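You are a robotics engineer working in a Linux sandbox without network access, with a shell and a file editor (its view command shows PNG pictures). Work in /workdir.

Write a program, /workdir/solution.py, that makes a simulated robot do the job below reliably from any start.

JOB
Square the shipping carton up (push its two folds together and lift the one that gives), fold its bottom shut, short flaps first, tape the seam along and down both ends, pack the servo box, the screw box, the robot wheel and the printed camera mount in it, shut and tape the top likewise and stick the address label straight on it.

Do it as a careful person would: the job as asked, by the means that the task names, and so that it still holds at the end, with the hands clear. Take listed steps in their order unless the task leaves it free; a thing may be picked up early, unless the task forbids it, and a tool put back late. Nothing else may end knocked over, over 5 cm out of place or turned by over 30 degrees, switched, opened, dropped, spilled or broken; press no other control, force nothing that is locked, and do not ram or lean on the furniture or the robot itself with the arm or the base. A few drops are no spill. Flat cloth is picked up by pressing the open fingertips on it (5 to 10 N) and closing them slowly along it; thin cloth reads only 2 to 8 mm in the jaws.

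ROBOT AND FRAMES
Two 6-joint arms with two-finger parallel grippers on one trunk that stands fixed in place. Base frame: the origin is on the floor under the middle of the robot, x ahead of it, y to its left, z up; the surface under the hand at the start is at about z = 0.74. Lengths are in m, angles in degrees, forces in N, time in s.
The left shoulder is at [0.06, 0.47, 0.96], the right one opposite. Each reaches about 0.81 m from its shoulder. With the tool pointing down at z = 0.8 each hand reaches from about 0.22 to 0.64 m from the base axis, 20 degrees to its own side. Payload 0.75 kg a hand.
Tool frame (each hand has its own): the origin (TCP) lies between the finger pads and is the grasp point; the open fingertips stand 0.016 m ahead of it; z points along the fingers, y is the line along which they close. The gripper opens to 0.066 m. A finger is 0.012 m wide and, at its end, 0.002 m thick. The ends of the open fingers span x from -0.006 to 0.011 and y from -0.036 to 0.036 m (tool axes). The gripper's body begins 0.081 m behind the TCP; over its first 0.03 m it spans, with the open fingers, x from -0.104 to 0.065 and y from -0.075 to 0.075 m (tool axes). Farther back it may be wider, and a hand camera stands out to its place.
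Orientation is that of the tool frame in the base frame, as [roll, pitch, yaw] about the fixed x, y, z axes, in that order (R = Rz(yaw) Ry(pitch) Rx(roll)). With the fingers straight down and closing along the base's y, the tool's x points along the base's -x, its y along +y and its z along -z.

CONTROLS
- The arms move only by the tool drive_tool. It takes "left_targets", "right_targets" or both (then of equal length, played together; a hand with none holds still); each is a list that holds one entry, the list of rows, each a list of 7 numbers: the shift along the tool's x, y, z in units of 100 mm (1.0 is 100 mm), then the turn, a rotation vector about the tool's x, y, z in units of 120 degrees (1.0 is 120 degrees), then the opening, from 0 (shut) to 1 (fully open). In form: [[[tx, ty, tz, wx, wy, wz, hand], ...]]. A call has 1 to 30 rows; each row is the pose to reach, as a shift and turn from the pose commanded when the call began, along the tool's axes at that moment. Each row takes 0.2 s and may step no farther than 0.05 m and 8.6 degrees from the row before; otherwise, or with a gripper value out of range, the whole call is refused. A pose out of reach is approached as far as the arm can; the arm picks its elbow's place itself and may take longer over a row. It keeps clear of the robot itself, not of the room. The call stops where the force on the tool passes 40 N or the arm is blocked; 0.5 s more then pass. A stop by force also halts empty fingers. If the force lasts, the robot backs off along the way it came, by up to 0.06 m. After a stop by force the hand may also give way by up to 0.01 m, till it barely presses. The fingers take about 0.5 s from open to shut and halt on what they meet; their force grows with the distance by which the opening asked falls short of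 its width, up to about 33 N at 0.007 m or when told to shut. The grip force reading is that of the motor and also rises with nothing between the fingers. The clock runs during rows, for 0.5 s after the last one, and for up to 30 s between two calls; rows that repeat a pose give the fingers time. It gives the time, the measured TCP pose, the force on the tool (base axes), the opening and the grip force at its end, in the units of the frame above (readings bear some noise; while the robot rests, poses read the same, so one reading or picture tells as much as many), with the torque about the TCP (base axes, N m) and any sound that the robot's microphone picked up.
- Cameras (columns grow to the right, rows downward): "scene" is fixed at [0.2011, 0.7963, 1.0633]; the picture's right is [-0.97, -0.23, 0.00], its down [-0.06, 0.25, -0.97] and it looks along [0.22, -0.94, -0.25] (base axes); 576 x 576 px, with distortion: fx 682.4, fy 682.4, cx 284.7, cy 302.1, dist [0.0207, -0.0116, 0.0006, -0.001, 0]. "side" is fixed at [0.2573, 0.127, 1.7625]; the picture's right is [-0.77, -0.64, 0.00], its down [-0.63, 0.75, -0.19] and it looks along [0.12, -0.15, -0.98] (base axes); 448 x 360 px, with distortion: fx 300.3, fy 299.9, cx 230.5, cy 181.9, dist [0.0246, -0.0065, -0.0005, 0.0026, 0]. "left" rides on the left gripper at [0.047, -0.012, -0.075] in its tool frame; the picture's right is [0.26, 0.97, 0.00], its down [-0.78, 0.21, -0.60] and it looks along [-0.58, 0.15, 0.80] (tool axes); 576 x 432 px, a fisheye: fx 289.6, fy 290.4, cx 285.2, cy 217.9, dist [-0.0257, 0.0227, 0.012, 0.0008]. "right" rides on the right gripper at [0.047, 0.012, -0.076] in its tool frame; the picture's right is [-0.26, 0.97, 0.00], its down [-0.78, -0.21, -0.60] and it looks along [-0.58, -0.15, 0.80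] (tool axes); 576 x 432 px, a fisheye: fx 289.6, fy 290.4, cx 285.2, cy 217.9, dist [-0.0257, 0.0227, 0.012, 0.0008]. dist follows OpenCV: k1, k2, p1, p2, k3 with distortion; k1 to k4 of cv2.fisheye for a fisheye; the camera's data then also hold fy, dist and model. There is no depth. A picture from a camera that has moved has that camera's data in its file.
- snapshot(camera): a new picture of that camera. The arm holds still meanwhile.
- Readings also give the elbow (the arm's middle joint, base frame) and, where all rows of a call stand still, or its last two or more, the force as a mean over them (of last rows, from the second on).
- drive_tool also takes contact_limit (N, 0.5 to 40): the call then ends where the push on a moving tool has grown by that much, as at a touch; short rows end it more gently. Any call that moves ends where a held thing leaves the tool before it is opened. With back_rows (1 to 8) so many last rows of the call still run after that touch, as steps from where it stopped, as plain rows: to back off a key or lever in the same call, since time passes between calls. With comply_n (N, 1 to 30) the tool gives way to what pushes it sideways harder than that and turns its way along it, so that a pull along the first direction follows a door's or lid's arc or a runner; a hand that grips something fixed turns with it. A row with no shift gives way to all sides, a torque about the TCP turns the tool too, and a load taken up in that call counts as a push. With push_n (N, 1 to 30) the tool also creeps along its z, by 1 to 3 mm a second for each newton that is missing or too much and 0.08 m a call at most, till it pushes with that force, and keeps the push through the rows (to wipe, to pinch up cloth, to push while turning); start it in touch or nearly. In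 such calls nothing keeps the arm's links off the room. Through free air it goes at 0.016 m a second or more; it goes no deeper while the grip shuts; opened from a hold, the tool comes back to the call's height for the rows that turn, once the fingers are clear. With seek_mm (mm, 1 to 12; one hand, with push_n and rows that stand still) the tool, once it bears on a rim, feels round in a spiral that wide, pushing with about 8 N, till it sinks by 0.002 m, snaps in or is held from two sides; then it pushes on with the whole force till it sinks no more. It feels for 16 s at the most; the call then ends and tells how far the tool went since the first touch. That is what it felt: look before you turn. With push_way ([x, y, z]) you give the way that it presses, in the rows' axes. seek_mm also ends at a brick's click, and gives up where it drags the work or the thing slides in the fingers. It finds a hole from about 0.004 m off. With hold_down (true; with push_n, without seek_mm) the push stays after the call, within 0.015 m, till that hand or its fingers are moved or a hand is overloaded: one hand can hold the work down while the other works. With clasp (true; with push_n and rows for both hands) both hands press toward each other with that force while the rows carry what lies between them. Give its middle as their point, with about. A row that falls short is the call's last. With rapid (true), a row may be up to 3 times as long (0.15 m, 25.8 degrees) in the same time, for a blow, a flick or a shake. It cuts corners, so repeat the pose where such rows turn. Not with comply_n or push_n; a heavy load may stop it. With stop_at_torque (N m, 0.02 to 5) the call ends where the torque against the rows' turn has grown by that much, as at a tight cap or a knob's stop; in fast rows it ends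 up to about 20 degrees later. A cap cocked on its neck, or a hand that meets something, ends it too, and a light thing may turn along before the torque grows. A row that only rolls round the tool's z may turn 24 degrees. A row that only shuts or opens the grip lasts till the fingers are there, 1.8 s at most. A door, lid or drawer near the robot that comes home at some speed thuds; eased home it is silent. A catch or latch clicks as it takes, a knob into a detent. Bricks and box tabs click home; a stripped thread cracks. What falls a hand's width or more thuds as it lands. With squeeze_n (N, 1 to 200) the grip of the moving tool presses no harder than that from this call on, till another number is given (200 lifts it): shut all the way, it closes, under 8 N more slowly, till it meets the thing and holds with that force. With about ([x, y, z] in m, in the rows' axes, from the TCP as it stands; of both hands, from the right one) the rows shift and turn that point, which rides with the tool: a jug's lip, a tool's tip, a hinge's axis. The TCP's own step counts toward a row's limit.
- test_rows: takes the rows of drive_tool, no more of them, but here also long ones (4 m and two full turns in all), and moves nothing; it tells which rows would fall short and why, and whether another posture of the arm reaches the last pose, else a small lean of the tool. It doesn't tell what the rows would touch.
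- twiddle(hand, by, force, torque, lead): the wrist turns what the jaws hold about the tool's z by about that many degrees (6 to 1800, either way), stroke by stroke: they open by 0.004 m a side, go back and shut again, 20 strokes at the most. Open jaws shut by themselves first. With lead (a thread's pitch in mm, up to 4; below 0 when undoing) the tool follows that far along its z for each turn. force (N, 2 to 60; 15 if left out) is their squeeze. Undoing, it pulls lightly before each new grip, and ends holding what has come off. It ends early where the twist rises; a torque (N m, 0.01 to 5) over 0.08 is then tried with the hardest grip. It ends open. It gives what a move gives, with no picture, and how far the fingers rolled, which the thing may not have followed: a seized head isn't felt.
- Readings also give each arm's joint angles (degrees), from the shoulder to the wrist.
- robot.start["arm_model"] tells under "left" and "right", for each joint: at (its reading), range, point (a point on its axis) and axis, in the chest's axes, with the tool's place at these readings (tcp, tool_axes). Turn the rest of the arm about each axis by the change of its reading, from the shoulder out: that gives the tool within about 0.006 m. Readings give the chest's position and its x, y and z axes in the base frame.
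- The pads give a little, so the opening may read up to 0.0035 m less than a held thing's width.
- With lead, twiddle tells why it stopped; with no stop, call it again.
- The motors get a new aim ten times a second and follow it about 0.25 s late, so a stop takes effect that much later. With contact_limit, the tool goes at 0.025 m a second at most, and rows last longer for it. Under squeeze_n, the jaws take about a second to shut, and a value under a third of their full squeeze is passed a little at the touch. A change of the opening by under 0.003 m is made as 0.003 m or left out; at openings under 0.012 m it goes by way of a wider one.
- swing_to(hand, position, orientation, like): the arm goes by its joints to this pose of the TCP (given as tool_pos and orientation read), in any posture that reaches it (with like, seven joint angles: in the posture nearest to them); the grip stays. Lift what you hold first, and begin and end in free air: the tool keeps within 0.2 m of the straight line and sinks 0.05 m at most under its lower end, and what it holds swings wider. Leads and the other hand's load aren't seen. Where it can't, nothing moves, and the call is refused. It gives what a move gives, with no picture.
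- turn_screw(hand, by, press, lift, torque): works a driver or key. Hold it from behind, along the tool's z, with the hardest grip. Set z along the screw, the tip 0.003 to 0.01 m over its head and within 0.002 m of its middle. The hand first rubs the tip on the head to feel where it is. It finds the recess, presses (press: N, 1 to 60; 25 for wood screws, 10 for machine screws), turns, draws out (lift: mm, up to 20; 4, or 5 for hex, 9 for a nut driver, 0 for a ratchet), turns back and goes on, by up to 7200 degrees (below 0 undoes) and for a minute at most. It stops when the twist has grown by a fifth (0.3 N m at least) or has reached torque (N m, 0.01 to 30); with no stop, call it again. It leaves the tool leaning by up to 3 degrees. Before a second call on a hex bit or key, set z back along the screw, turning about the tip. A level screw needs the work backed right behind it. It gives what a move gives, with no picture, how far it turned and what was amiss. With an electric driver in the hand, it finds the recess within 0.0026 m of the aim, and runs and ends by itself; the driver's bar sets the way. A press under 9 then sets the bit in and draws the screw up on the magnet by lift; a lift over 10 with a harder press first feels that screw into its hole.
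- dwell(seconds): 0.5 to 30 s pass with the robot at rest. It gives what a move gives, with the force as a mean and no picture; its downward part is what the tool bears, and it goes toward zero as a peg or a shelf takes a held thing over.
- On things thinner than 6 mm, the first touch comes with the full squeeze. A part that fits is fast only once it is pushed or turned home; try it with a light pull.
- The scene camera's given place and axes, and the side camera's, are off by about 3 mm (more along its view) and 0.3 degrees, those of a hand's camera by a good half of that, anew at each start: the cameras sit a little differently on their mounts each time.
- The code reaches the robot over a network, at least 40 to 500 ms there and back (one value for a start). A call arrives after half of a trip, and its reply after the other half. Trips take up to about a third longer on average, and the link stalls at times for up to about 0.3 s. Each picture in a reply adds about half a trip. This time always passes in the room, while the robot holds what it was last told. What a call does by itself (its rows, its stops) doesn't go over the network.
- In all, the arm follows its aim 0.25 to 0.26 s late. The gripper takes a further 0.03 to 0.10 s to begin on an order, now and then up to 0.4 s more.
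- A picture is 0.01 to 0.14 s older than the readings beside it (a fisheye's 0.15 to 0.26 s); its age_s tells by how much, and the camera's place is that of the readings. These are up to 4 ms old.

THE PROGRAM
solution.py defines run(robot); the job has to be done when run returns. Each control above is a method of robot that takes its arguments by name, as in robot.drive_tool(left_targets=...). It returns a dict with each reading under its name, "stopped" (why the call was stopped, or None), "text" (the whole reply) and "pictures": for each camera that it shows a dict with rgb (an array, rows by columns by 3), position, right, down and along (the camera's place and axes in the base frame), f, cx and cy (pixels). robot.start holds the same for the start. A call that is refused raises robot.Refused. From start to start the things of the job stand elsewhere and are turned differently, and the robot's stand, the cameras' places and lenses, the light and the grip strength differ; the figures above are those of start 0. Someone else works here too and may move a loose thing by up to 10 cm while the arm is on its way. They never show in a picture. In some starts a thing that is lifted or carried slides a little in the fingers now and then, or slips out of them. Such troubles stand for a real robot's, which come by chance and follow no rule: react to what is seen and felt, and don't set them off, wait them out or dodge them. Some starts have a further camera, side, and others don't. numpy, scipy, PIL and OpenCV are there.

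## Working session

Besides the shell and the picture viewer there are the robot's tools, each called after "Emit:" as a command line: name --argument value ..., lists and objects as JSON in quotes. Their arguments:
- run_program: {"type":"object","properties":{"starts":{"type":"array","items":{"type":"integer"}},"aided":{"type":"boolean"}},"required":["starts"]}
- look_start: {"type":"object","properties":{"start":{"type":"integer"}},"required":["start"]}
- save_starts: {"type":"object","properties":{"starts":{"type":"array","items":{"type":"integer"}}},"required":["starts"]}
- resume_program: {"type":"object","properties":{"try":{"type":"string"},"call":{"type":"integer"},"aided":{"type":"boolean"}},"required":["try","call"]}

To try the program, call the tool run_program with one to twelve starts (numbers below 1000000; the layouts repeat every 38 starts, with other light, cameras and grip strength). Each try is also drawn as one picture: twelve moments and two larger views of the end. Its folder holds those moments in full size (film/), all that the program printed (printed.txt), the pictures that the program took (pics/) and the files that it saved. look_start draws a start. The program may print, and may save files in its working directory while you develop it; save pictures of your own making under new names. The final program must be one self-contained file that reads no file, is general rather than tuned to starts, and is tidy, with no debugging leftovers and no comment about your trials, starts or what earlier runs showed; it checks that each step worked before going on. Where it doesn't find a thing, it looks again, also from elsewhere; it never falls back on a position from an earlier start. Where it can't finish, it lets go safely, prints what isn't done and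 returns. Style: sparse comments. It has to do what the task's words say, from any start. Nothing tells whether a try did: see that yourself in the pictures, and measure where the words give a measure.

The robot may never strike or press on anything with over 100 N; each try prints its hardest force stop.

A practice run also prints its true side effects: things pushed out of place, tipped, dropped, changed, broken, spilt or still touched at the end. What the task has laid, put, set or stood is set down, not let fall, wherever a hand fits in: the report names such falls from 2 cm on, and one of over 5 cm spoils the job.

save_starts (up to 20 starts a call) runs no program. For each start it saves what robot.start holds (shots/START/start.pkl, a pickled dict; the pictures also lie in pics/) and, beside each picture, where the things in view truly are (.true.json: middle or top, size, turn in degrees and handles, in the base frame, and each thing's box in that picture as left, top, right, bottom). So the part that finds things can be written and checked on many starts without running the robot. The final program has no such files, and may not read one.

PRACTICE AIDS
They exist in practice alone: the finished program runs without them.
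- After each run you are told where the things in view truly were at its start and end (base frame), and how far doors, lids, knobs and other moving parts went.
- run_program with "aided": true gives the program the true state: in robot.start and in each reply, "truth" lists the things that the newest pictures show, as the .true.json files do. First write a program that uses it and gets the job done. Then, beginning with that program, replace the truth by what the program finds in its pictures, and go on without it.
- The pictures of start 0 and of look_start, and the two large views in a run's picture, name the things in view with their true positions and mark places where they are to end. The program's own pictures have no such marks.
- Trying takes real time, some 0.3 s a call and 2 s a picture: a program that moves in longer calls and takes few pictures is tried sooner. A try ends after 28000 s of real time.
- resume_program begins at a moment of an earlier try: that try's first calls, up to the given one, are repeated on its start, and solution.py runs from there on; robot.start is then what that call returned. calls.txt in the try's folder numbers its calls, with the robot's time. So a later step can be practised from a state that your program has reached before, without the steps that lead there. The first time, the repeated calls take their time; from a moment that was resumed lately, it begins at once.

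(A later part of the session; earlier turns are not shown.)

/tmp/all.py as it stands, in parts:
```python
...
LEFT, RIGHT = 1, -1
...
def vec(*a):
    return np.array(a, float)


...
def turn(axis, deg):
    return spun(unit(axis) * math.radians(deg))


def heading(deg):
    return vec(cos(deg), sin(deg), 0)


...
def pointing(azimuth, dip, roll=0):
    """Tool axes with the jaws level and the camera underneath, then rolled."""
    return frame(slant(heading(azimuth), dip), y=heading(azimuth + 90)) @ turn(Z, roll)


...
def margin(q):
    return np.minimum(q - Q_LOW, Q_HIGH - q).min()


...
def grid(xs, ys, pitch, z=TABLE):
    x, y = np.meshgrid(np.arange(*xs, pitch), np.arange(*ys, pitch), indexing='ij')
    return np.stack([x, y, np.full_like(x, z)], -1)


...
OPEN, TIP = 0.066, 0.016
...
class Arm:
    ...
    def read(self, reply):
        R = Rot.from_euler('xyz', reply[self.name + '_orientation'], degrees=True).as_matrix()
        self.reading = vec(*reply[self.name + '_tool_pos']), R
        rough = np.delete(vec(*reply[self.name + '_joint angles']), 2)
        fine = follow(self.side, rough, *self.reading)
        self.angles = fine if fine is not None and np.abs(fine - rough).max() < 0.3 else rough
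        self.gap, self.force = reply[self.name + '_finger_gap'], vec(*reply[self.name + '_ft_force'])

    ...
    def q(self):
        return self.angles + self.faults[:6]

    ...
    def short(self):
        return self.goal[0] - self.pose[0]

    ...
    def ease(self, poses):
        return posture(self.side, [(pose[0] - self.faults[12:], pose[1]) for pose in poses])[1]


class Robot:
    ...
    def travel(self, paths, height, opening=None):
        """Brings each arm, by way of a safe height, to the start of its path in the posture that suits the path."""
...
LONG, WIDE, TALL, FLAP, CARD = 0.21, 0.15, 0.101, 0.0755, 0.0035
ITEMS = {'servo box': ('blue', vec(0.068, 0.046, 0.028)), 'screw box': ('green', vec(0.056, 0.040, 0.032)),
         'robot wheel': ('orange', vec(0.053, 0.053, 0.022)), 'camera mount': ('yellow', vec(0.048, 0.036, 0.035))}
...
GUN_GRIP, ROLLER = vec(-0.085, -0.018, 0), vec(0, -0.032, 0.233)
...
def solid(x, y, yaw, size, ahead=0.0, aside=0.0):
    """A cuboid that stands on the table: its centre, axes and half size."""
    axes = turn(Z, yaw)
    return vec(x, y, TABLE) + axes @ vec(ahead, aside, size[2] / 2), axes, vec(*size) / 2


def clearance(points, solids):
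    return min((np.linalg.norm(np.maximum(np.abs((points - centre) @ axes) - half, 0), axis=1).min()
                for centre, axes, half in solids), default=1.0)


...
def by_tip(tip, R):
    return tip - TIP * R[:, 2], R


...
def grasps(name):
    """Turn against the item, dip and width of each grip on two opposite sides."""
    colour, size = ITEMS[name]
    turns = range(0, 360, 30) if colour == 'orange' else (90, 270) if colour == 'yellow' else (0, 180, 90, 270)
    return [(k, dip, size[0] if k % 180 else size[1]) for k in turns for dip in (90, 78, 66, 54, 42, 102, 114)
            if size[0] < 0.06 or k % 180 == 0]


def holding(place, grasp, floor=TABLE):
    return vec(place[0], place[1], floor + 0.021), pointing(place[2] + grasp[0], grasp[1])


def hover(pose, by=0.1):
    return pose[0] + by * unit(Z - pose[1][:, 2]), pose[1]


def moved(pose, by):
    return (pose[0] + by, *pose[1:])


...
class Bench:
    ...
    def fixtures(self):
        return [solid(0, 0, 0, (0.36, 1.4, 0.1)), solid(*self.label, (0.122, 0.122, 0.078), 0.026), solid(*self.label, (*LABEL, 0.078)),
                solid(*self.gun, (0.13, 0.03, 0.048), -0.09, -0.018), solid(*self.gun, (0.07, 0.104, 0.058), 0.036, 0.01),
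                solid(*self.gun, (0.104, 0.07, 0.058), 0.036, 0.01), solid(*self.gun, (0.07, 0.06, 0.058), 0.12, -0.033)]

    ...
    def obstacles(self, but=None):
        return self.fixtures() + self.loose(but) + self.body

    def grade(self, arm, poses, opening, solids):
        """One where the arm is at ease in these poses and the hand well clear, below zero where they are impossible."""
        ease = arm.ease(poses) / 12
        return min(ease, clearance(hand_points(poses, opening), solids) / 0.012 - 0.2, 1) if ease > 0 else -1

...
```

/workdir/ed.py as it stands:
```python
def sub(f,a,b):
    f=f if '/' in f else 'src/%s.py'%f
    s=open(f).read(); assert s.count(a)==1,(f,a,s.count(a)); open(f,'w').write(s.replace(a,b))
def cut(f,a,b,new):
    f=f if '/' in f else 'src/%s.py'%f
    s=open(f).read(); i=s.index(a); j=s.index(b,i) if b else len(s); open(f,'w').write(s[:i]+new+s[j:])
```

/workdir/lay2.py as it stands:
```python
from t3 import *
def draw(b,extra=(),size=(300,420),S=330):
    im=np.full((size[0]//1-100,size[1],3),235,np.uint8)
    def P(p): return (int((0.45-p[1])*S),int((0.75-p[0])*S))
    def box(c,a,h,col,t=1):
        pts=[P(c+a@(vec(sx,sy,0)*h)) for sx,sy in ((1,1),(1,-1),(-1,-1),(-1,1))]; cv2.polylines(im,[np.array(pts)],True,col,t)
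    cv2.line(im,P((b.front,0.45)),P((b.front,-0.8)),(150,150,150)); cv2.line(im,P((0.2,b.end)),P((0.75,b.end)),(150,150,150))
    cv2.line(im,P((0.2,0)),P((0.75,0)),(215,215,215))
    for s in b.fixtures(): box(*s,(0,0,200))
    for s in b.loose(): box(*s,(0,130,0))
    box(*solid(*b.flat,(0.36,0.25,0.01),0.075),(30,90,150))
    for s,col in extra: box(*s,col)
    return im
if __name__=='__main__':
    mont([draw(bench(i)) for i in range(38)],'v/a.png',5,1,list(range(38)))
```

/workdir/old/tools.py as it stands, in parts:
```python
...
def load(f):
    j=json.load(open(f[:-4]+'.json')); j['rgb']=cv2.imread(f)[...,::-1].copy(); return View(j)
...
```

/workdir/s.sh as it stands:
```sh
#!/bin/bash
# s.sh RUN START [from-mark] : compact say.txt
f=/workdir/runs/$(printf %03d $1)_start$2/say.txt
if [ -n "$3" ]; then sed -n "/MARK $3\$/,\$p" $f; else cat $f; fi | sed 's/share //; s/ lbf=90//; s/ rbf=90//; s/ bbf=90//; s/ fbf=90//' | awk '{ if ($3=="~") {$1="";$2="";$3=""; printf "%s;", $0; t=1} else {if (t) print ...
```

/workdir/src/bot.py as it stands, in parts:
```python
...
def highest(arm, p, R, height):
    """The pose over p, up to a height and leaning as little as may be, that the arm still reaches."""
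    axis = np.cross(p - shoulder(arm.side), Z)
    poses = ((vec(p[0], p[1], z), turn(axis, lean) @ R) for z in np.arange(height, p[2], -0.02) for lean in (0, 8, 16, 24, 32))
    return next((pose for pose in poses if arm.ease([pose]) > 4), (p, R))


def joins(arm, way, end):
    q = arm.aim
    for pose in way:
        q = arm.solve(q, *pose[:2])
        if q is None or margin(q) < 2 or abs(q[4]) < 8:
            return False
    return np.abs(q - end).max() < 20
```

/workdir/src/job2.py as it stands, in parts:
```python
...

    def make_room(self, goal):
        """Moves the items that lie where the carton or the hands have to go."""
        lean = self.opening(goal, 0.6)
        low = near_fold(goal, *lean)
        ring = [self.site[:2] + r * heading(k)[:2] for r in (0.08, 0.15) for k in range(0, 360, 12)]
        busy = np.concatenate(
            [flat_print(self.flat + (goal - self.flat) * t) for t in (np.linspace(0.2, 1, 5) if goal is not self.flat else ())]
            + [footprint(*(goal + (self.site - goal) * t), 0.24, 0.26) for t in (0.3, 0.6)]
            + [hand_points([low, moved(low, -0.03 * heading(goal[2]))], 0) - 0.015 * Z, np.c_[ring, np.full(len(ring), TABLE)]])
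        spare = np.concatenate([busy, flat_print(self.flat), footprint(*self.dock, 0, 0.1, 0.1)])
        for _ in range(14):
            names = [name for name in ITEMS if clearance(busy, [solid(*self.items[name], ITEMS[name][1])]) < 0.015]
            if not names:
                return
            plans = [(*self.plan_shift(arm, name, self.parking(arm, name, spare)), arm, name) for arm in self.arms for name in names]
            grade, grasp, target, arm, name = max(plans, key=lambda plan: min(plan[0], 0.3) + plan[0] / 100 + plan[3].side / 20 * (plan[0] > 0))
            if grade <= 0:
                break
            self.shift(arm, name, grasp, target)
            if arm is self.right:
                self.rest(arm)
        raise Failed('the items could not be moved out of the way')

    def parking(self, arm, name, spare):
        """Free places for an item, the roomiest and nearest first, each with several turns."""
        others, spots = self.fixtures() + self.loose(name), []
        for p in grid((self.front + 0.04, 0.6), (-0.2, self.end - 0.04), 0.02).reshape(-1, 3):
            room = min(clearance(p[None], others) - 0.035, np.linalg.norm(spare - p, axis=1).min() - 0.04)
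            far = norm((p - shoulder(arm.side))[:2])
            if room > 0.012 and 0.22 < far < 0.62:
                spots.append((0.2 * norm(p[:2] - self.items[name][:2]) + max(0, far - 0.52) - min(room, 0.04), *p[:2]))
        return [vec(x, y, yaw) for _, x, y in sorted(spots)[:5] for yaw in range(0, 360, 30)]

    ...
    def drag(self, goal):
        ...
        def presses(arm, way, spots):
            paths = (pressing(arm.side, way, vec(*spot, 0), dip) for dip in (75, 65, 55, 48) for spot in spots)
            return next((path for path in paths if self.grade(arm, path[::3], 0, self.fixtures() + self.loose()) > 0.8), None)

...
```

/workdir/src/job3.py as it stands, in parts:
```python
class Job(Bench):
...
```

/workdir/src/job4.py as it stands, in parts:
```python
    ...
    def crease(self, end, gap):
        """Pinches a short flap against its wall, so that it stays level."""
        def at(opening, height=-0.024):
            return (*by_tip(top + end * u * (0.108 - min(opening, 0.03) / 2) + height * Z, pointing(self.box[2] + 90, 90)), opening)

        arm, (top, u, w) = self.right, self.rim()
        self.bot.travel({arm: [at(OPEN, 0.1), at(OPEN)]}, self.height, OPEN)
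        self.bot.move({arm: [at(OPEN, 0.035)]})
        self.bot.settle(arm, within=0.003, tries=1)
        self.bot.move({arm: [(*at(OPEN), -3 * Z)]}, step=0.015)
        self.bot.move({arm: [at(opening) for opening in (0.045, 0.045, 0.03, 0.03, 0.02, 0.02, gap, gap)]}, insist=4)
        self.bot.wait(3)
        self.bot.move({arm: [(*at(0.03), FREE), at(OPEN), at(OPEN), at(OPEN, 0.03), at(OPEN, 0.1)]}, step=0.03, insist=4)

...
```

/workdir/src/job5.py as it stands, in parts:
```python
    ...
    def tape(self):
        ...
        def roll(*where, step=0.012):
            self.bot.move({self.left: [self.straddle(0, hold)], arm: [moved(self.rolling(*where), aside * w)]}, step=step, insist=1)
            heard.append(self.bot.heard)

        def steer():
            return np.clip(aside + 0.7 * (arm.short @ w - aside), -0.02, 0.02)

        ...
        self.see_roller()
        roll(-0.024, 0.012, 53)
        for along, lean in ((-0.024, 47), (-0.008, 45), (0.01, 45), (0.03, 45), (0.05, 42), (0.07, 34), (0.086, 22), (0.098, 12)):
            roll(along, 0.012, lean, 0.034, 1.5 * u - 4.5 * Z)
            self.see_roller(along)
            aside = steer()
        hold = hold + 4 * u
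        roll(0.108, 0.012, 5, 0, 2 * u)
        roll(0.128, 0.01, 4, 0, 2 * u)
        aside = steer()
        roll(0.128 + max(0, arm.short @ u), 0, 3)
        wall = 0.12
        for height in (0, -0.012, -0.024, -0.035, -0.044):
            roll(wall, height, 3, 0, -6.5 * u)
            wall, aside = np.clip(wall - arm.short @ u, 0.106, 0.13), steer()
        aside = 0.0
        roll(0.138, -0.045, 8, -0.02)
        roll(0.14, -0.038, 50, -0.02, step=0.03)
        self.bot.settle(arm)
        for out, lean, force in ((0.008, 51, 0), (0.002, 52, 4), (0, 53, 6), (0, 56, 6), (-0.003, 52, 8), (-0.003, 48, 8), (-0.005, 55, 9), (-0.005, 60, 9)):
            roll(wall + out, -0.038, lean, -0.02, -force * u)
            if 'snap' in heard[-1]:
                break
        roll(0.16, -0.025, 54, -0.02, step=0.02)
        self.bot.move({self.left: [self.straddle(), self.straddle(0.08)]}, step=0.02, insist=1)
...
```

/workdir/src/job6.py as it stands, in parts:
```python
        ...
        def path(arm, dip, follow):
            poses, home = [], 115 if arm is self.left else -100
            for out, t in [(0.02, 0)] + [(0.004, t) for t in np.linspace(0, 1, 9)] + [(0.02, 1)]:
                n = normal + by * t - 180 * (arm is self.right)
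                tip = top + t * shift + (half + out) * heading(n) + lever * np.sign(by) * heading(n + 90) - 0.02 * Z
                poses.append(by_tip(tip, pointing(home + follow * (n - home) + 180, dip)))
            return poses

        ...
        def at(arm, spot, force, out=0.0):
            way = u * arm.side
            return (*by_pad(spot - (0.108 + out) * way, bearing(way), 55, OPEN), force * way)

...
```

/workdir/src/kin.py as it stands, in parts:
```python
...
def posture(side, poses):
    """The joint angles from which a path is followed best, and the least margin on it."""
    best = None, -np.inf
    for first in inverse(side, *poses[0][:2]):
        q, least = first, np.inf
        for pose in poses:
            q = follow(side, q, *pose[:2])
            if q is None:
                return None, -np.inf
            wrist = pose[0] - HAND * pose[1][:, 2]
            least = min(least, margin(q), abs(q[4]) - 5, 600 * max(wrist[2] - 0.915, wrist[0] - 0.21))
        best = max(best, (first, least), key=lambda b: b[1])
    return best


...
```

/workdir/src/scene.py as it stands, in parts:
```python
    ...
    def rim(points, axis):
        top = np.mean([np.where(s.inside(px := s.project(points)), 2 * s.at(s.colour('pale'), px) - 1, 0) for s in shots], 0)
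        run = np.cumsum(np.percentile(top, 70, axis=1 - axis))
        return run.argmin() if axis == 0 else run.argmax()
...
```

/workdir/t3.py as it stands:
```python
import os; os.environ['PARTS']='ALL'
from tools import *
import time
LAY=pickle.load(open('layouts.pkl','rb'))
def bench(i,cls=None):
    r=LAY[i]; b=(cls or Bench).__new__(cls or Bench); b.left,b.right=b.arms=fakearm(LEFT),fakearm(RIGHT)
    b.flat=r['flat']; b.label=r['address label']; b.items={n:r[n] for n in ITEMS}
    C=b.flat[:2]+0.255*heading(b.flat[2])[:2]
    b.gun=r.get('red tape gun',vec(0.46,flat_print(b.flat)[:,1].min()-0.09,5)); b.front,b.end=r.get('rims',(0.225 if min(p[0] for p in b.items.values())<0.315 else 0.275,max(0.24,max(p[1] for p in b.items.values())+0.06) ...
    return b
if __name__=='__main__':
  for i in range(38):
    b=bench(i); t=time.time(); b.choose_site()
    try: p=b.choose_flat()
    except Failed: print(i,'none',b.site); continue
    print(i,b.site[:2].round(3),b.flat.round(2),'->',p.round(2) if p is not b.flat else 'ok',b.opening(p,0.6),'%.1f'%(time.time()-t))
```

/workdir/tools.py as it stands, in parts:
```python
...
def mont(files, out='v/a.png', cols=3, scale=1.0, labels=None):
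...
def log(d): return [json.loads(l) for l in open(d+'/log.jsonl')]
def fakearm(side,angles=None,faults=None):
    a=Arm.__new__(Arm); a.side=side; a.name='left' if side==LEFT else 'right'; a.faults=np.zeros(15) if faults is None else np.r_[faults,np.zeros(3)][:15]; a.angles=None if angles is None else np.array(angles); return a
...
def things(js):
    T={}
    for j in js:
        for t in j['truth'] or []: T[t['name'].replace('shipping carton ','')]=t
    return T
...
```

Emit:
run_program --starts '[1,2,5]' --aided true

```text
start 1: the program ran to its end; ended at 182 s after 108 calls; force stops 0; side effects: none; picture: runs/062_start1/film.png
truly, at the start (base frame, m): shipping carton middle [0.392, -0.043, 0.742], turned -77.0 degrees; servo box middle [0.318, 0.176, 0.754], turned -115.0 degrees; shipping carton inside top [0.349, -0.053, 0.818], turned -77.0 degrees; screw box middle [0.414, 0.184, 0.756], turned -37.0 degrees; robot wheel middle [0.418, 0.288, 0.751], turned 68.0 degrees; printed camera mount middle [0.33, 0.297, 0.757], turned 37.0 degrees; address label middle [0.592, 0.253, 0.815], turned -87.0 degrees; shipping carton left bottom flap middle [0.303, -0.032, 0.748], turned to 0.0 degrees (shut 90.0, open 0.0); shipping carton front bottom flap middle [0.305, -0.062, 0.742], turned to 0.0 degrees (shut 90.0, open 0.0); shipping carton left wall middle [0.385, -0.013, 0.748], turned to 2.0 degrees (shut 90.0, open 0.0); shipping carton back bottom flap middle [0.339, -0.208, 0.751], turned to 0.0 degrees (shut 90.0, open 0.0); shipping carton back wall middle [0.425, -0.189, 0.751], turned to 178.0 degrees (shut 90.0, open 0.0); shipping carton right bottom flap middle [0.349, -0.237, 0.744], turned to -0.0 degrees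 (shut 90.0, open 0.0); shipping carton left top flap middle [0.468, 0.005, 0.748], turned to 0.0 degrees (shut 90.0, open 0.0); shipping carton front top flap middle [0.479, -0.023, 0.742], turned to 0.0 degrees (shut 90.0, open 0.0); shipping carton back top flap middle [0.512, -0.169, 0.751], turned to 0.0 degrees (shut 90.0, open 0.0)
truly, at the end (base frame, m): shipping carton middle [0.29, -0.115, 0.866], turned -83.0 degrees; servo box middle [0.374, 0.382, 0.754], turned -179.0 degrees; shipping carton inside top [0.366, -0.106, 0.911], turned -83.0 degrees; screw box middle [0.475, 0.185, 0.756], turned -179.0 degrees; robot wheel middle [0.418, 0.288, 0.751], turned 68.0 degrees; printed camera mount middle [0.33, 0.297, 0.757], turned 37.0 degrees; address label middle [0.592, 0.253, 0.815], turned -87.0 degrees; shipping carton right bottom flap middle [0.376, -0.176, 0.914], turned to 88.9 degrees (shut 90.0, open 0.0); shipping carton back bottom flap middle [0.444, -0.102, 0.955], turned to -0.6 degrees (shut 90.0, open 0.0); shipping carton front bottom flap middle [0.289, -0.115, 0.955], turned to -1.1 degrees (shut 90.0, open 0.0); shipping carton right wall middle [0.379, -0.214, 0.866], turned to 87.8 degrees (shut 90.0, open 0.0); shipping carton left bottom flap middle [0.357, -0.036, 0.93], turned to 63.3 degrees (shut 90.0, open 0.0); shipping carton back wall middle [0.443, -0.102, 0.866], turned to 92.2 degrees (shut 90.0, open 0.0); shipping carton right top flap middle [0.379, -0.214, 0.782], turned to -0.0 degrees (shut 90.0, open 0.0); shipping carton left wall middle [0.354, -0.002, 0.866], turned to 87.8 degrees (shut 90.0, open 0.0); shipping carton back top flap middle [0.443, -0.102, 0.778], turned to 0.5 degrees (shut 90.0, open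 0.0)
truly, parts that move: shipping carton left bottom flap turns from 90 (shut) to 0 (open) degrees: 0 at the start, 0 to 110.5 on the way, 63.3 at the end; shipping carton front bottom flap turns from 90 (shut) to 0 (open) degrees: 0 at the start, -1.2 to 0.1 on the way, -1.1 at the end; shipping carton left wall turns from 90 (shut) to 0 (open) degrees: 2 at the start, 2 to 135 on the way, 87.8 at the end; shipping carton back bottom flap turns from 90 (shut) to 0 (open) degrees: 0 at the start, -9.9 to 0 on the way, -0.6 at the end; shipping carton back wall turns from 90 (shut) to 0 (open) degrees: 178 at the start, 45 to 178 on the way, 92.2 at the end; shipping carton right bottom flap turns from 90 (shut) to 0 (open) degrees: -0 at the start, -0 to 156 on the way, 88.9 at the end; shipping carton left top flap turns from 90 (shut) to 0 (open) degrees: 0 at the start, 0 to 0 on the way, 0 at the end; shipping carton front top flap turns from 90 (shut) to 0 (open) degrees: 0 at the start, 0 to 1.4 on the way, 0.9 at the end
FAILED Failed('the right hand cannot reach [ 0.36 -0.02  1.03]')

start 2: the program ran to its end; ended at 176 s after 96 calls; force stops 0; side effects: none; picture: runs/062_start2/film.png
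truly, at the start (base frame, m): shipping carton middle [0.465, -0.222, 0.742], turned -112.0 degrees; servo box middle [0.324, 0.038, 0.754], turned -155.0 degrees; shipping carton inside top [0.424, -0.205, 0.818], turned -112.0 degrees; screw box middle [0.334, 0.222, 0.756], turned 131.0 degrees; robot wheel middle [0.425, 0.042, 0.751], turned 156.0 degrees; printed camera mount middle [0.423, 0.128, 0.757], turned 142.0 degrees; address label middle [0.527, 0.044, 0.815], turned -96.0 degrees; shipping carton left bottom flap middle [0.398, -0.162, 0.748], turned to 0.0 degrees (shut 90.0, open 0.0); shipping carton front bottom flap middle [0.383, -0.188, 0.742], turned to 0.0 degrees (shut 90.0, open 0.0); label feeder middle [0.553, 0.041, 0.777], turned -96.0 degrees; shipping carton left wall middle [0.476, -0.194, 0.748], turned to 2.0 degrees (shut 90.0, open 0.0); shipping carton back bottom flap middle [0.327, -0.327, 0.751], turned to 0.0 degrees (shut 90.0, open 0.0); shipping carton back wall middle [0.409, -0.361, 0.751], turned to 178.0 degrees (shut 90.0, open 0.0); shipping carton right bottom flap middle [0.319, -0.357, 0.744], turned to -0.0 degrees (shut 90.0, open 0.0); shipping carton left top flap middle [0.555, -0.225, 0.748], turned to 0.0 degrees (shut 90.0, open 0.0); shipping carton front top flap middle [0.548, -0.255, 0.742], turned to 0.0 degrees (shut 90.0, open 0.0)
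truly, at the end (base frame, m): shipping carton middle [0.428, -0.216, 0.742], turned -114.0 degrees; servo box middle [0.457, 0.222, 0.754], turned -180.0 degrees; shipping carton inside top [0.387, -0.198, 0.818], turned -114.0 degrees; screw box middle [0.334, 0.222, 0.756], turned 131.0 degrees; robot wheel middle [0.558, 0.242, 0.751], turned 155.0 degrees; printed camera mount middle [0.423, 0.128, 0.757], turned 142.0 degrees; address label middle [0.527, 0.044, 0.815], turned -96.0 degrees; shipping carton back wall middle [0.367, -0.353, 0.751], turned to 178.0 degrees (shut 90.0, open 0.0); shipping carton back bottom flap middle [0.286, -0.316, 0.751], turned to 0.0 degrees (shut 90.0, open 0.0); shipping carton back top flap middle [0.448, -0.389, 0.751], turned to -0.0 degrees (shut 90.0, open 0.0); shipping carton left wall middle [0.44, -0.188, 0.748], turned to 2.0 degrees (shut 90.0, open 0.0); shipping carton front bottom flap middle [0.347, -0.18, 0.742], turned to 0.0 degrees (shut 90.0, open 0.0); shipping carton right bottom flap middle [0.277, -0.346, 0.744], turned to -0.0 degrees (shut 90.0, open 0.0); shipping carton front top flap middle [0.509, -0.252, 0.742], turned to 0.0 degrees (shut 90.0, open 0.0); shipping carton left bottom flap middle [0.363, -0.154, 0.748], turned to 0.0 degrees (shut 90.0, open 0.0); shipping carton left top flap middle [0.518, -0.223, 0.748], turned to 0.0 degrees (shut 90.0, open 0.0)
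truly, parts that move: shipping carton left bottom flap turns from 90 (shut) to 0 (open) degrees: 0 at the start, 0 to 0 on the way, 0 at the end; shipping carton front bottom flap turns from 90 (shut) to 0 (open) degrees: 0 at the start, 0 to 0 on the way, 0 at the end; shipping carton left wall turns from 90 (shut) to 0 (open) degrees: 2 at the start, 2 to 2 on the way, 2 at the end; shipping carton back bottom flap turns from 90 (shut) to 0 (open) degrees: 0 at the start, 0 to 0 on the way, 0 at the end; shipping carton back wall turns from 90 (shut) to 0 (open) degrees: 178 at the start, 178 to 178 on the way, 178 at the end; shipping carton right bottom flap turns from 90 (shut) to 0 (open) degrees: -0 at the start, -0 to -0 on the way, -0 at the end; shipping carton left top flap turns from 90 (shut) to 0 (open) degrees: 0 at the start, 0 to 0 on the way, 0 at the end; shipping carton front top flap turns from 90 (shut) to 0 (open) degrees: 0 at the start, 0 to 0 on the way, 0 at the end
FAILED Failed('the flat carton could not be brought within reach')

start 5: the program ran to its end; ended at 743 s after 526 calls; force stops 0; side effects: none; picture: runs/062_start5/film.png
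truly, at the start (base frame, m): shipping carton middle [0.351, -0.098, 0.742], turned -63.0 degrees; servo box middle [0.302, 0.077, 0.754], turned -64.0 degrees; shipping carton inside top [0.311, -0.118, 0.818], turned -63.0 degrees; screw box middle [0.346, 0.168, 0.756], turned 28.0 degrees; robot wheel middle [0.354, 0.271, 0.751], turned -15.0 degrees; printed camera mount middle [0.504, 0.011, 0.757], turned 105.0 degrees; address label middle [0.511, 0.219, 0.815], turned -106.0 degrees; label feeder middle [0.536, 0.212, 0.777], turned -106.0 degrees; shipping carton left bottom flap middle [0.262, -0.109, 0.748], turned to 0.0 degrees (shut 90.0, open 0.0); shipping carton front bottom flap middle [0.272, -0.138, 0.742], turned to 0.0 degrees (shut 90.0, open 0.0); shipping carton left top flap middle [0.414, -0.033, 0.748], turned to 0.0 degrees (shut 90.0, open 0.0); shipping carton left wall middle [0.338, -0.071, 0.748], turned to 2.0 degrees (shut 90.0, open 0.0); shipping carton back bottom flap middle [0.339, -0.272, 0.751], turned to 0.0 degrees (shut 90.0, open 0.0); shipping carton front top flap middle [0.43, -0.058, 0.742], turned to 0.0 degrees (shut 90.0, open 0.0); shipping carton back wall middle [0.418, -0.232, 0.751], turned to 178.0 degrees (shut 90.0, open 0.0); shipping carton back top flap middle [0.498, -0.192, 0.751], turned to 0.0 degrees (shut 90.0, open 0.0)
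truly, at the end (base frame, m): shipping carton middle [0.282, -0.15, 0.792], turned 97.0 degrees; servo box middle [0.389, -0.089, 0.761], turned -82.0 degrees; shipping carton inside top [0.359, -0.14, 0.748], turned 97.0 degrees; screw box middle [0.318, -0.098, 0.763], turned 96.0 degrees; robot wheel middle [0.331, -0.184, 0.758], turned -99.0 degrees; printed camera mount middle [0.504, 0.011, 0.757], turned 105.0 degrees; address label middle [0.511, 0.219, 0.815], turned -106.0 degrees; shipping carton front top flap middle [0.258, -0.153, 0.872], turned to -40.9 degrees (shut 90.0, open 0.0); shipping carton left top flap middle [0.371, -0.243, 0.877], turned to -0.0 degrees (shut 90.0, open 0.0); shipping carton back top flap middle [0.453, -0.122, 0.876], turned to -30.6 degrees (shut 90.0, open 0.0); shipping carton right top flap middle [0.345, -0.032, 0.877], turned to 1.1 degrees (shut 90.0, open 0.0); shipping carton left wall middle [0.371, -0.243, 0.792], turned to 87.4 degrees (shut 90.0, open 0.0); shipping carton back wall middle [0.434, -0.124, 0.792], turned to 92.6 degrees (shut 90.0, open 0.0); shipping carton left bottom flap middle [0.365, -0.206, 0.746], turned to 89.9 degrees (shut 90.0, open 0.0); shipping carton front bottom flap middle [0.32, -0.145, 0.742], turned to 90.2 degrees (shut 90.0, open 0.0); shipping carton right wall middle [0.345, -0.031, 0.792], turned to 87.4 degrees (shut 90.0, open 0.0)
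truly, parts that move: shipping carton left bottom flap turns from 90 (shut) to 0 (open) degrees: 0 at the start, 0 to 149.9 on the way, 89.9 at the end; shipping carton front bottom flap turns from 90 (shut) to 0 (open) degrees: 0 at the start, 0 to 90.3 on the way, 90.2 at the end; shipping carton left top flap turns from 90 (shut) to 0 (open) degrees: 0 at the start, 0 to 0 on the way, -0 at the end; shipping carton left wall turns from 90 (shut) to 0 (open) degrees: 2 at the start, 2 to 135 on the way, 87.4 at the end; shipping carton back bottom flap turns from 90 (shut) to 0 (open) degrees: 0 at the start, -10.9 to 90.3 on the way, 90.2 at the end; shipping carton front top flap turns from 90 (shut) to 0 (open) degrees: 0 at the start, -73.6 to 1.4 on the way, -40.9 at the end; shipping carton back wall turns from 90 (shut) to 0 (open) degrees: 178 at the start, 45 to 178 on the way, 92.6 at the end; shipping carton back top flap turns from 90 (shut) to 0 (open) degrees: 0 at the start, -55.8 to 3 on the way, -30.6 at the end
FAILED Failed('the camera mount is out of reach')
```

```bash
cd /workdir && ./s.sh 62 5 stood; echo; ./s.sh 62 2 survey | cut -c1-330; ./s.sh 62 1 stood
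```

```text
137 #91 MARK stood
157 #104 fold_short (275,-129,866 -82) lbf=64 lw=87 rbf=63
162 #107 fit 354,-126,-83,88,1,64,-2,63 0.80 (275,-129,866 -82) lbf=64 lw=87 rbf=63
174 #112 STOP stopped in row 8 (right hand): the held thing left the tool; the commanded pose is now the
180 #115 crease (273,-135,866 -80) lbf=63 lw=88 rbf=94
195 #122 crease (274,-139,866 -80) lbf=93 lw=87 rbf=94
198 #125 fit 351,-134,-80,88,3,93,-3,92 0.74 (274,-139,866 -80) lbf=93 lw=87 rbf=94
220 #138 fold_long (276,-121,866 -94) bbf=52 btf=2 fbf=53 lw=87 rbf=94
224 #141 fit 354,-135,-94,88,51,86,52,89 0.84 (276,-121,866 -94) bbf=52 fbf=53 lw=87 rbf=94
224 #141 MARK folded
230 #145 hold_shut (274,-121,866 -94) bbf=84 fbf=85 lw=87 rbf=94
247 #157 take_gun (274,-121,866 -94) bbf=86 fbf=87 lw=87 rbf=94
 rip -7,2,12 phi 50/-1; rip 5,5,12 phi 48/-1; rip 23,5,12 phi 48/-1; rip 43,7,12 phi 48/-0; rip 63,7,12 phi 45/-0; rip 79,6,12 phi 36/-0; rip 93,7,12 phi 23/-0; rip 123,6,1 phi 3/1; rip 151,7,-48 phi 10/-0; snap 128,1,-38 phi 55/-1;
285 #200 tape (274,-121,866 -94) lw=88
296 #206 lay_gun (274,-121,866 -94) lw=88
299 #209 fit 353,-135,-94,88,90,86,87,104 0.80 (274,-121,866 -94) lw=88 rbf=94
303 #212 least_tape -0.00
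303 #212 least_tape 0.01
309 #216 hold_shut (276,-122,866 -94) btf=2 lw=88 rbf=94
330 #230 take_gun (277,-123,866 -94) btf=2 lw=88
 rip -12,-4,12 phi 49/-1; rip 1,-1,12 phi 47/-1; rip 19,-2,12 phi 47/-1; rip 36,0,12 phi 46/-1; rip 56,1,11 phi 44/-1; rip 74,3,11 phi 35/-0; rip 89,3,12 phi 23/-0; rip 125,3,-23 phi 9/1; rip 125,0,-48 phi 10/0; snap 129,-4,-40 phi 56/-1;
366 #270 tape (276,-123,866 -94) lw=87
376 #276 lay_gun (276,-123,866 -94) lw=87
379 #279 fit 355,-137,-94,89,90,89,88,104 0.79 (276,-123,866 -94) lw=87 rbf=94
383 #282 least_tape -0.00
383 #282 least_tape 0.30
399 #289 fit 357,-136,-182,87,94,87,86,115 0.85 (360,-54,866 178) lw=87 rbf=94
414 #296 fit 350,-133,-269,89,88,96,90,117 0.75 (425,-130,866 91) lw=87 rbf=94
420 #300 hold_shut (427,-131,866 91) rbf=94
439 #314 take_gun (428,-131,866 91) rbf=94
 rip -22,-6,12 phi 49/-1; rip -9,-2,11 phi 48/-1; rip 9,0,11 phi 47/-1; rip 28,0,12 phi 47/-1; rip 47,1,12 phi 44/-1; rip 66,1,12 phi 35/-0; rip 80,2,12 phi 23/-0; rip 92,4,11 phi 13/0; rip 119,1,-23 phi 9/1; rip 120,-1,-49 phi 10/0; snap 121,-2,-40 phi 54/-1;
476 #356 tape (428,-132,866 91) lw=87 rbf=94
486 #362 lay_gun (428,-132,866 91) lw=87 rbf=94
490 #365 fit 353,-135,-89,89,83,91,84,100 0.79 (428,-132,866 91) lw=87 rbf=94
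494 #368 least_tape 0.53
494 #368 least_tape 0.30
494 #368 MARK sealed
519 #384 fit 407,-140,-89,93 0.93 (406,-135,742 92) lw=87 rbf=94
519 #384 tip_over (406,-135,742 92) lw=87 rbf=94
519 #384 MARK tipped
539 #397 fit 360,-140,-82,93,1,2,0,4 0.81 (282,-151,792 99) lw=87 rbf=91
539 #397 stand (282,-151,792 99) lw=87 rbf=91
539 #397 MARK upright
562 #411 fit 364,-139,-82,92,-43,3,-29,3 0.83 (286,-150,792 99) btf=-31 ftf=-41 lw=87 rbf=91
562 #411 spread (286,-150,792 99) btf=-31 ftf=-41 lw=87 rbf=91
615 #443 lower servo box True 1,-1,-2 (286,-150,792 99) btf=-31 lw=87
624 #449 fit 364,-138,-82,93,-44,2,-30,2 0.80 (286,-150,792 99) btf=-31 ftf=-41 lw=87
624 #450 spread (286,-150,792 99) btf=-31 ftf=-41 lw=87
674 #479 lower screw box True -1,1,-1 (286,-150,792 99) ftf=-41 lw=87
684 #485 fit 364,-138,-82,93,-44,2,-30,2 0.77 (286,-150,792 99) btf=-31 ftf=-41 lw=87
684 #486 spread (286,-150,792 99) btf=-31 ftf=-41 lw=87
732 #518 lower robot wheel True 0,1,0 (286,-150,792 99) ftf=-41 lw=87
740 #524 fit 361,-141,-83,92,-45,3,-30,2 0.75 (282,-150,792 97) btf=-31 ftf=-41 lw=87
740 #525 spread (282,-150,792 97) btf=-31 ftf=-41 lw=87
743 #526 FAILED Failed('the camera mount is out of reach')

20 #14 MARK survey
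63 #39 fit 462,-222,-112 0.96 (465,-222,742 -112) lw=2
80 #46 fit 425,-216,-114 0.94 (428,-216,742 -114) lw=2
84 #49 fit 425,-216,-114 0.92 (428,-216,742 -114) lw=2
93 #51 SHORT right hand out of reach, approached as far as the arm can: row 16 (row 16: the arm can't take that pose from this posture; short by 0.026 m and 0.0 degrees)
94 #52 SHORT right hand out of reach, approached as far as the arm can: row 1 (row 1: the arm can't take that pose from this posture; short by 0.035 m and 1.0 degrees)
95 #53 SHORT right hand out of reach, approached as far as the arm can: row 1 (row 1: the arm can't take that pose from this posture; short by 0.028 m and 1.0 degrees)
100 #56 fit 425,-217,-114 0.93 (428,-216,742 -114) lw=2
103 #59 fit 425,-216,-114 0.88 (428,-216,742 -114) lw=2
113 #61 SHORT right hand out of reach, approached as far as the arm can: row 16 (row 16: the arm can't take that pose from this posture; short by 0.028 m and 0.0 degrees)
114 #62 SHORT right hand out of reach, approached as far as the arm can: row 1 (row 1: the arm can't take that pose from this posture; short by 0.036 m and 0.0 degrees)
115 #63 SHORT right hand out of reach, approached as far as the arm can: row 1 (row 1: the arm can't take that pose from this posture; short by 0.029 m and 1.0 degrees)
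119 #66 fit 425,-217,-114 0.91 (428,-216,742 -114) lw=2
123 #69 fit 425,-216,-114 0.91 (428,-216,742 -114) lw=2
132 #71 SHORT right hand out of reach, approached as far as the arm can: row 16 (row 16: the arm can't take that pose from this posture; short by 0.027 m and 0.0 degrees)
133 #72 SHORT right hand out of reach, approached as far as the arm can: row 1 (row 1: the arm can't take that pose from this posture; short by 0.035 m and 0.0 degrees)
140 #76 fit 425,-217,-114 0.90 (428,-216,742 -114) lw=2
144 #79 fit 425,-216,-114 0.91 (428,-216,742 -114) lw=2
153 #81 SHORT right hand out of reach, approached as far as the arm can: row 16 (row 16: the arm can't take that pose from this posture; short by 0.026 m and 0.0 degrees)
154 #82 SHORT right hand out of reach, approached as far as the arm can: row 1 (row 1: the arm can't take that pose from this posture; short by 0.036 m and 0.0 degrees)
155 #83 SHORT right hand out of reach, approached as far as the arm can: row 1 (row 1: the arm can't take that pose from this posture; short by 0.028 m and 1.0 degrees)
159 #86 fit 425,-217,-114 0.90 (428,-216,742 -114) lw=2
163 #89 fit 425,-216,-114 0.90 (428,-216,742 -114) lw=2
172 #91 SHORT right hand out of reach, approached as far as the arm can: row 16 (row 16: the arm can't take that pose from this posture; short by 0.027 m and 0.0 degrees)
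173 #92 SHORT right hand out of reach, approached as far as the arm can: row 1 (row 1: the arm can't take that pose from this posture; short by 0.034 m and 0.0 degrees)
174 #93 SHORT right hand out of reach, approached as far as the arm can: row 1 (row 1: the arm can't take that pose from this posture; short by 0.029 m and 1.0 degrees)
176 #94 SHORT right hand out of reach, approached as far as the arm can: row 1 (row 1: the arm can't take that pose from this posture; short by 0.029 m and 1.0 degrees)
176 #96 fit 425,-212,-115 0.88 (428,-216,742 -114) lw=2
176 #96 FAILED Failed('the flat carton could not be brought within reach')
137 #84 MARK stood
158 #97 fold_short (293,-108,866 -86) lbf=64 lw=87 rbf=64
163 #100 fit 367,-110,-85,87,3,64,-4,64 0.75 (293,-108,866 -86) lbf=64 lw=87 rbf=64
175 #105 STOP stopped in row 8 (right hand): the held thing left the tool; the commanded pose is now the
182 #108 crease (290,-115,866 -83) lbf=63 lw=88 rbf=89
182 #108 FAILED Failed('the right hand cannot reach [ 0.36 -0.02 1.03]')
```

```bash
cd /workdir && cat >> tools.py <<'E'
def job_from(run,name):
    arms,own,_,_=pickle.load(open('/workdir/runs/%s/ck_%s.pkl'%(run,name),'rb'))
    b=Job.__new__(Job); b.left,b.right=b.arms=fakearm(LEFT),fakearm(RIGHT)
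    for a in b.arms: vars(a).update(arms[a.name])
    vars(b).update(own); return b
def iv(v): return ','.join('%d'%round(x) for x in v)
def trace(d,lo,hi,side='right'):
    for j in log(d):
        if lo<=j['n']<=hi and not j['pic']:
            a=fakearm(LEFT if side=='left' else RIGHT,j[side]['angles'],j[side]['faults']); p,R=a.pose
            print(j['n'],iv(p*1000),'q',iv(a.angles),'aim',iv(j[side]['aim']),'sh',iv(np.array(j[side]['short'])*1000),'F',iv(j[side]['force']),'g%.0f'%(j[side]['gap']*1000),j['heard'][7:],j['stopped'] and 'STOP' or '')
def guntrace(d,lo,hi):
    from scipy.optimize import least_squares
    for j in log(d):
        T=things([j]); g=T.get('red tape gun'); c0=T.get('shipping carton')
        if not(lo<=j['n']<=hi) or j['pic'] or not g or not c0: continue
        a=fakearm(RIGHT,j['right']['angles'],j['right']['faults']); p,R=a.pose
        c,h,H=np.array(g['centre']),np.array(g['handles'][0]),np.column_stack([Z,Y,-X])
        def held(x):
            G=R@turn(Y,x[2])@turn(X,x[3])@H
            return p-G@(GUN_GRIP+vec(x[0],0,x[1]))+R[:,1]*x[4],G
        def res(x):
            o,G=held(x); return np.r_[(o-c)/0.001,(o+G@vec(-0.094,-0.018,0)-h)/0.001,x/vec(0.02,0.02,20,20,0.003)]
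        G=held(least_squares(res,np.zeros(5),x_scale=[0.01,0.01,5,5,0.01]).x)[1]; ro=c+G@vec(0.141,-0.05,0)
        u=heading(c0['yaw']); u=u*np.sign(-u[1]); w=np.cross(Z,u); f=np.array(c0['centre']); top=f+w*0.0769*np.sign(0.35-f[0])+(TALL/2+0.003)*Z; B=np.column_stack([u,w,Z]); gg=B.T@G
        print(j['n'],'n',iv(R.T@(ro-p)*1000),'ro',iv((ro-top)@B*1000),'phi %.0f'%math.degrees(math.atan2(-gg[2,0],-gg[0,0])),'sh',iv(np.array(j['right']['short'])@B*1000),'box',iv(f*1000),j['heard'][7:])
E
python3 - <<'E'
from tools import *
trace('runs/062_start2',50,53)
guntrace('runs/062_start5',180,197); print(); guntrace('runs/062_start5',256,264)
b=job_from('062_start5','upright'); b.body=[solid(*b.box[:3],(0.218,0.2,0.18))]; b.items={'camera mount':b.items['camera mount']}; n='camera mount'
print(b.items,b.dock,b.front,b.label)
for arm in b.arms: print([(g[:2],round(b.grade(arm,[hover(holding(b.items[n],g)),holding(b.items[n],g)],g[2]+0.02,b.obstacles(n)),1)) for g in grasps(n) if b.grade(arm,[hover(holding(b.items[n],g)),holding(b.items[n],g)],g[2]+0.02,b.obstacles(n))>-0.2])
E
```

```text
50 288,-344,974 q 28,-28,135,2,55,-1 aim 29,-28,135,0,55,0 sh -2,-1,-1 F -1,-1,0 g66  
51 387,-289,847 q 28,4,139,21,2,69 aim 28,18,141,-5,-13,93 sh 0,0,-65 F 1,-1,3 g0  
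52 387,-289,845 q 28,4,139,24,2,66 aim 31,21,145,2,-21,89 sh -28,0,-83 F 1,0,3 g0  
53 387,-289,844 q 28,5,139,26,1,65 aim 28,-4,136,3,13,86 sh 0,0,51 F 1,-2,3 g0  
181 n -10,-6,235 ro 93,7,12 phi 23 sh 1,-1,-3 box 274,-121,866 rip
183 n -9,-7,236 ro 104,8,11 phi 13 sh 1,-2,-4 box 274,-121,866 
185 n -10,-36,235 ro 115,6,10 phi 6 sh 0,-1,-1 box 274,-121,866 
186 n -10,-37,234 ro 135,3,6 phi 5 sh 0,0,0 box 274,-121,866 
187 n -11,-38,233 ro 135,6,-5 phi 5 sh 1,-1,0 box 274,-121,866 
188 n -11,-37,234 ro 123,6,1 phi 3 sh 3,-2,-2 box 275,-121,866 rip
189 n -12,-26,235 ro 120,4,3 phi 1 sh 1,0,-4 box 275,-121,866 
190 n -13,-14,235 ro 121,6,3 phi -3 sh -1,1,-4 box 275,-121,866 
191 n -12,-9,235 ro 120,7,2 phi -4 sh 0,1,-7 box 275,-121,866 
192 n -11,-6,235 ro 120,7,3 phi -6 sh 0,0,-10 box 275,-121,866 
193 n -14,-58,228 ro 151,7,-48 phi 10 sh 0,0,-2 box 275,-121,866 rip
194 n -13,-54,228 ro 153,9,-33 phi 51 sh -1,-1,-2 box 275,-121,866 
195 n -14,-55,227 ro 156,8,-36 phi 52 sh -1,0,0 box 275,-121,866 
196 n -12,-55,227 ro 142,5,-38 phi 53 sh -2,2,1 box 275,-121,866 
197 n -12,-54,226 ro 130,1,-36 phi 54 sh 2,4,1 box 275,-121,866 

256 n -1,-35,237 ro 111,2,12 phi 5 sh -1,0,0 box 277,-123,866 
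257 n 0,-40,236 ro 132,0,3 phi 6 sh 0,0,0 box 276,-123,866 
258 n 0,-39,236 ro 131,2,-6 phi 5 sh 0,0,0 box 276,-123,866 
259 n -1,-59,232 ro 125,3,-23 phi 9 sh 3,-2,-1 box 276,-123,866 rip
260 n -1,-58,231 ro 125,1,-36 phi 10 sh 1,0,-1 box 276,-123,866 
261 n -1,-59,231 ro 125,0,-48 phi 10 sh 0,1,-1 box 276,-123,866 rip
262 n 0,-59,231 ro 126,3,-60 phi 10 sh 0,-1,-1 box 276,-122,866 
263 n 0,-57,232 ro 125,3,-67 phi 10 sh 0,-2,-2 box 276,-122,866 
264 n 0,-59,232 ro 145,0,-49 phi 10 sh 2,0,-1 box 276,-122,866 
{'camera mount': array([  0.5081,   0.0041, 105.7253])} [0.28 0.04] 0.22999999999999998 [  0.5166   0.212  -17.2784]
[]
[]
```

```bash
cd /workdir && cat t5.py && python3 - <<'E'
from ed import *
sub('kin',"            least = min(least, margin(q), abs(q[4]) - 5,","            least = min(least, margin(q), q[4] * np.sign(first[4]) - 5,")
cut('bot',"    poses = ((vec(p[0], p[1], z)","\n\n\ndef joins","""    poses = ((vec(p[0], p[1], z), turn(axis, lean) @ R) for z in np.arange(height, p[2], -0.02) for lean in range(0, 41, 8))
    least = min(arm.ease([(p, R)]) - 1, 4)
    return next((pose for pose in poses if arm.ease([(p, R), pose]) > least), (p, R))""")
sub('job2',"self.grade(arm, path[::3], 0,","self.grade(arm, [moved(path[0], 0.06 * Z)] + path[::3], 0,")
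cut('job4',"        def at(opening, height=-0.024):","        self.bot.travel({arm: [at(OPEN, 0.1)",'''        def at(opening, height=-0.024):
            tip = top + end * u * (0.108 - min(opening, 0.03) / 2) + height * Z + 0.0016 * (90 - dip) * w
            return (*by_tip(tip, pointing(self.box[2] + 90, dip)), opening)

        arm, (top, u, w) = self.right, self.rim()
        for dip in (90, 82, 74, 66):
            if arm.ease([at(OPEN, 0.1), at(OPEN)]) > 8:
                break
''')
cut('job5',"        roll(0.128, 0.01, 4, 0, 2 * u)","        aside = 0.0\n",'''        for out, low in ((0.128, -0.014), (0.136, -0.022)):
            roll(out, 0.01, 4, 0, 2 * u)
            wall, aside = 0.12, steer()
            roll(out + max(0, arm.short @ u), low, 3)
            for height in np.linspace(low, -0.046, 4):
                roll(wall, height, 3, 0, -6.5 * u)
                wall, aside = np.clip(wall - arm.short @ u, 0.106, 0.13), steer()
            if arm.short[2] > -0.006:
                break
''')
sub('job2',"""            names = [name for name in ITEMS if clearance(busy, [solid(*self.items[name], ITEMS[name][1])]) < 0.015]
""","""            names = [name for name, place in self.items.items()
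                     if clearance(busy, [solid(*place, ITEMS[name][1])]) < 0.015 or not self.handy(name, place)]
""")
sub('job2',"    def make_room(self, goal):",'''    def handy(self, name, place):
        """Whether the left hand can still fetch an item from a place when the carton stands."""
        solids = self.fixtures() + [solid(*self.site, (0.25, 0.22, 0.18))]
        return any(self.grade(self.left, [hover(pose), pose], min(grasp[2] + 0.02, OPEN), solids) > 0.4
                   for grasp in grasps(name) for pose in [holding(place, grasp)])

    def make_room(self, goal):''')
sub('job2',"""        return [vec(x, y, yaw) for _, x, y in sorted(spots)[:5] for yaw in range(0, 360, 30)]""",
"""        places = [vec(x, y, yaw) for _, x, y in sorted(spots)[:6] for yaw in range(0, 360, 30)]
        return [place for place in places if arm is self.left or self.handy(name, place)]""")
sub('job2',"grid((self.front + 0.04, 0.6), (-0.2, self.end - 0.04), 0.02)","grid((self.front + 0.05, 0.6), (-0.2, self.end - 0.045), 0.02)")
E
```

```text
from lay2 import *
ims=[]
for i in range(38):
    b=bench(i,Job); b.choose_site(); b.body=[solid(*b.flat,(0.366,0.252,0.01),WIDE/2)]; t=time.time(); moves=[]
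    def shift(arm,name,grasp,target): b.items[name]=target; moves.append('%s:%s/%d'%(arm.name[0],name[:3],grasp[1]))
    b.shift=shift; b.rest=lambda *a:None
    try:
        g=b.choose_flat(); b.make_room(g); res=''
    except Failed as e: res=str(e)
    print(i,*moves,res,'%.0fs'%(time.time()-t),end=' | ')
    ims.append(draw(b,[(solid(*g,(0.36,0.25,0.01),0.075),(200,0,0)),(solid(*b.site,(0.21,0.15,0.01)),(200,0,200))]))
mont(ims,'v/a.png',6,0.7,list(range(38)))
```

```bash
cd /workdir && python3 - <<'E'
s=open('t5.py').read()
s=s.replace("for i in range(38):","SEL=[int(k) for k in sys.argv[1:]] or range(38)\nfor i in SEL:").replace("mont(ims,'v/a.png',6,0.7,list(range(38)))","mont(ims,'v/a.png',4,1.0,list(SEL))").replace("    try:\n","    g=b.flat\n    try:\n").replace("print(i,*moves,res,'%.0fs'%(time.time()-t),end=' | ')","print(i,''.join(m[0] for m in moves),res[:14],end='| ')")
open('t5.py','w').write(s)
E
(python3 t5.py $(seq 0 18) > /tmp/a.txt &  python3 t5.py $(seq 19 37) > /tmp/b.txt; wait); cat /tmp/a.txt /tmp/b.txt
```

```text
0 ll | 1 ll | 2 ll | 3 ll | 4 l | 5 ll the items coul| 6 ll | 7 lll the items coul| 8 ll the items coul| 9 l | 10 l | 11 l | 12 ll | 13 l | 14 l | 15 l | 16 ll | 17 l | 18 l | 19 ll | 20 ll | 21 ll | 22 l the items coul| 23 l | 24  there is no ro| 25 l | 26 ll | 27 llllllllllllll the items coul| 28 l the items coul| 29 lll | 30 ll | 31 llllllllllllll the items coul| 32 l | 33 ll | 34 ll | 35 l | 36 l the items coul| 37 lll | 
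```

```bash
cd /workdir && python3 t5.py 5 7 8 22 24 27 28 36; cat lay2.py | head -20; python3 - <<'E'
from t3 import *
print(np.array([[*LAY[i][n][:2]] for i in range(38) for n in ITEMS]).T.round(2)[:, np.argsort([-np.hypot(LAY[i][n][0]-0.06,LAY[i][n][1]-0.47) for i in range(38) for n in ITEMS])[:14]])
E
```

```text
5 ll the items coul| 7 lll the items coul| 8 ll the items coul| 22 l the items coul| 24  there is no ro| 27 llllllllllllll the items coul| 28 l the items coul| 36 l the items coul| from t3 import *
def draw(b,extra=(),size=(300,420),S=330):
    im=np.full((size[0]//1-100,size[1],3),235,np.uint8)
    def P(p): return (int((0.45-p[1])*S),int((0.75-p[0])*S))
    def box(c,a,h,col,t=1):
        pts=[P(c+a@(vec(sx,sy,0)*h)) for sx,sy in ((1,1),(1,-1),(-1,-1),(-1,1))]; cv2.polylines(im,[np.array(pts)],True,col,t)
    cv2.line(im,P((b.front,0.45)),P((b.front,-0.8)),(150,150,150)); cv2.line(im,P((0.2,b.end)),P((0.75,b.end)),(150,150,150))
    cv2.line(im,P((0.2,0)),P((0.75,0)),(215,215,215))
    for s in b.fixtures(): box(*s,(0,0,200))
    for s in b.loose(): box(*s,(0,130,0))
    box(*solid(*b.flat,(0.36,0.25,0.01),0.075),(30,90,150))
    for s,col in extra: box(*s,col)
    return im
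if __name__=='__main__':
    mont([draw(bench(i)) for i in range(38)],'v/a.png',5,1,list(range(38)))
[[ 0.58  0.51  0.56  0.52  0.36  0.33  0.51  0.5   0.53  0.44  0.46  0.39  0.49  0.41]
 [-0.14 -0.06  0.01 -0.03 -0.12 -0.12  0.01  0.01  0.05 -0.04 -0.   -0.05  0.04 -0.01]]
```

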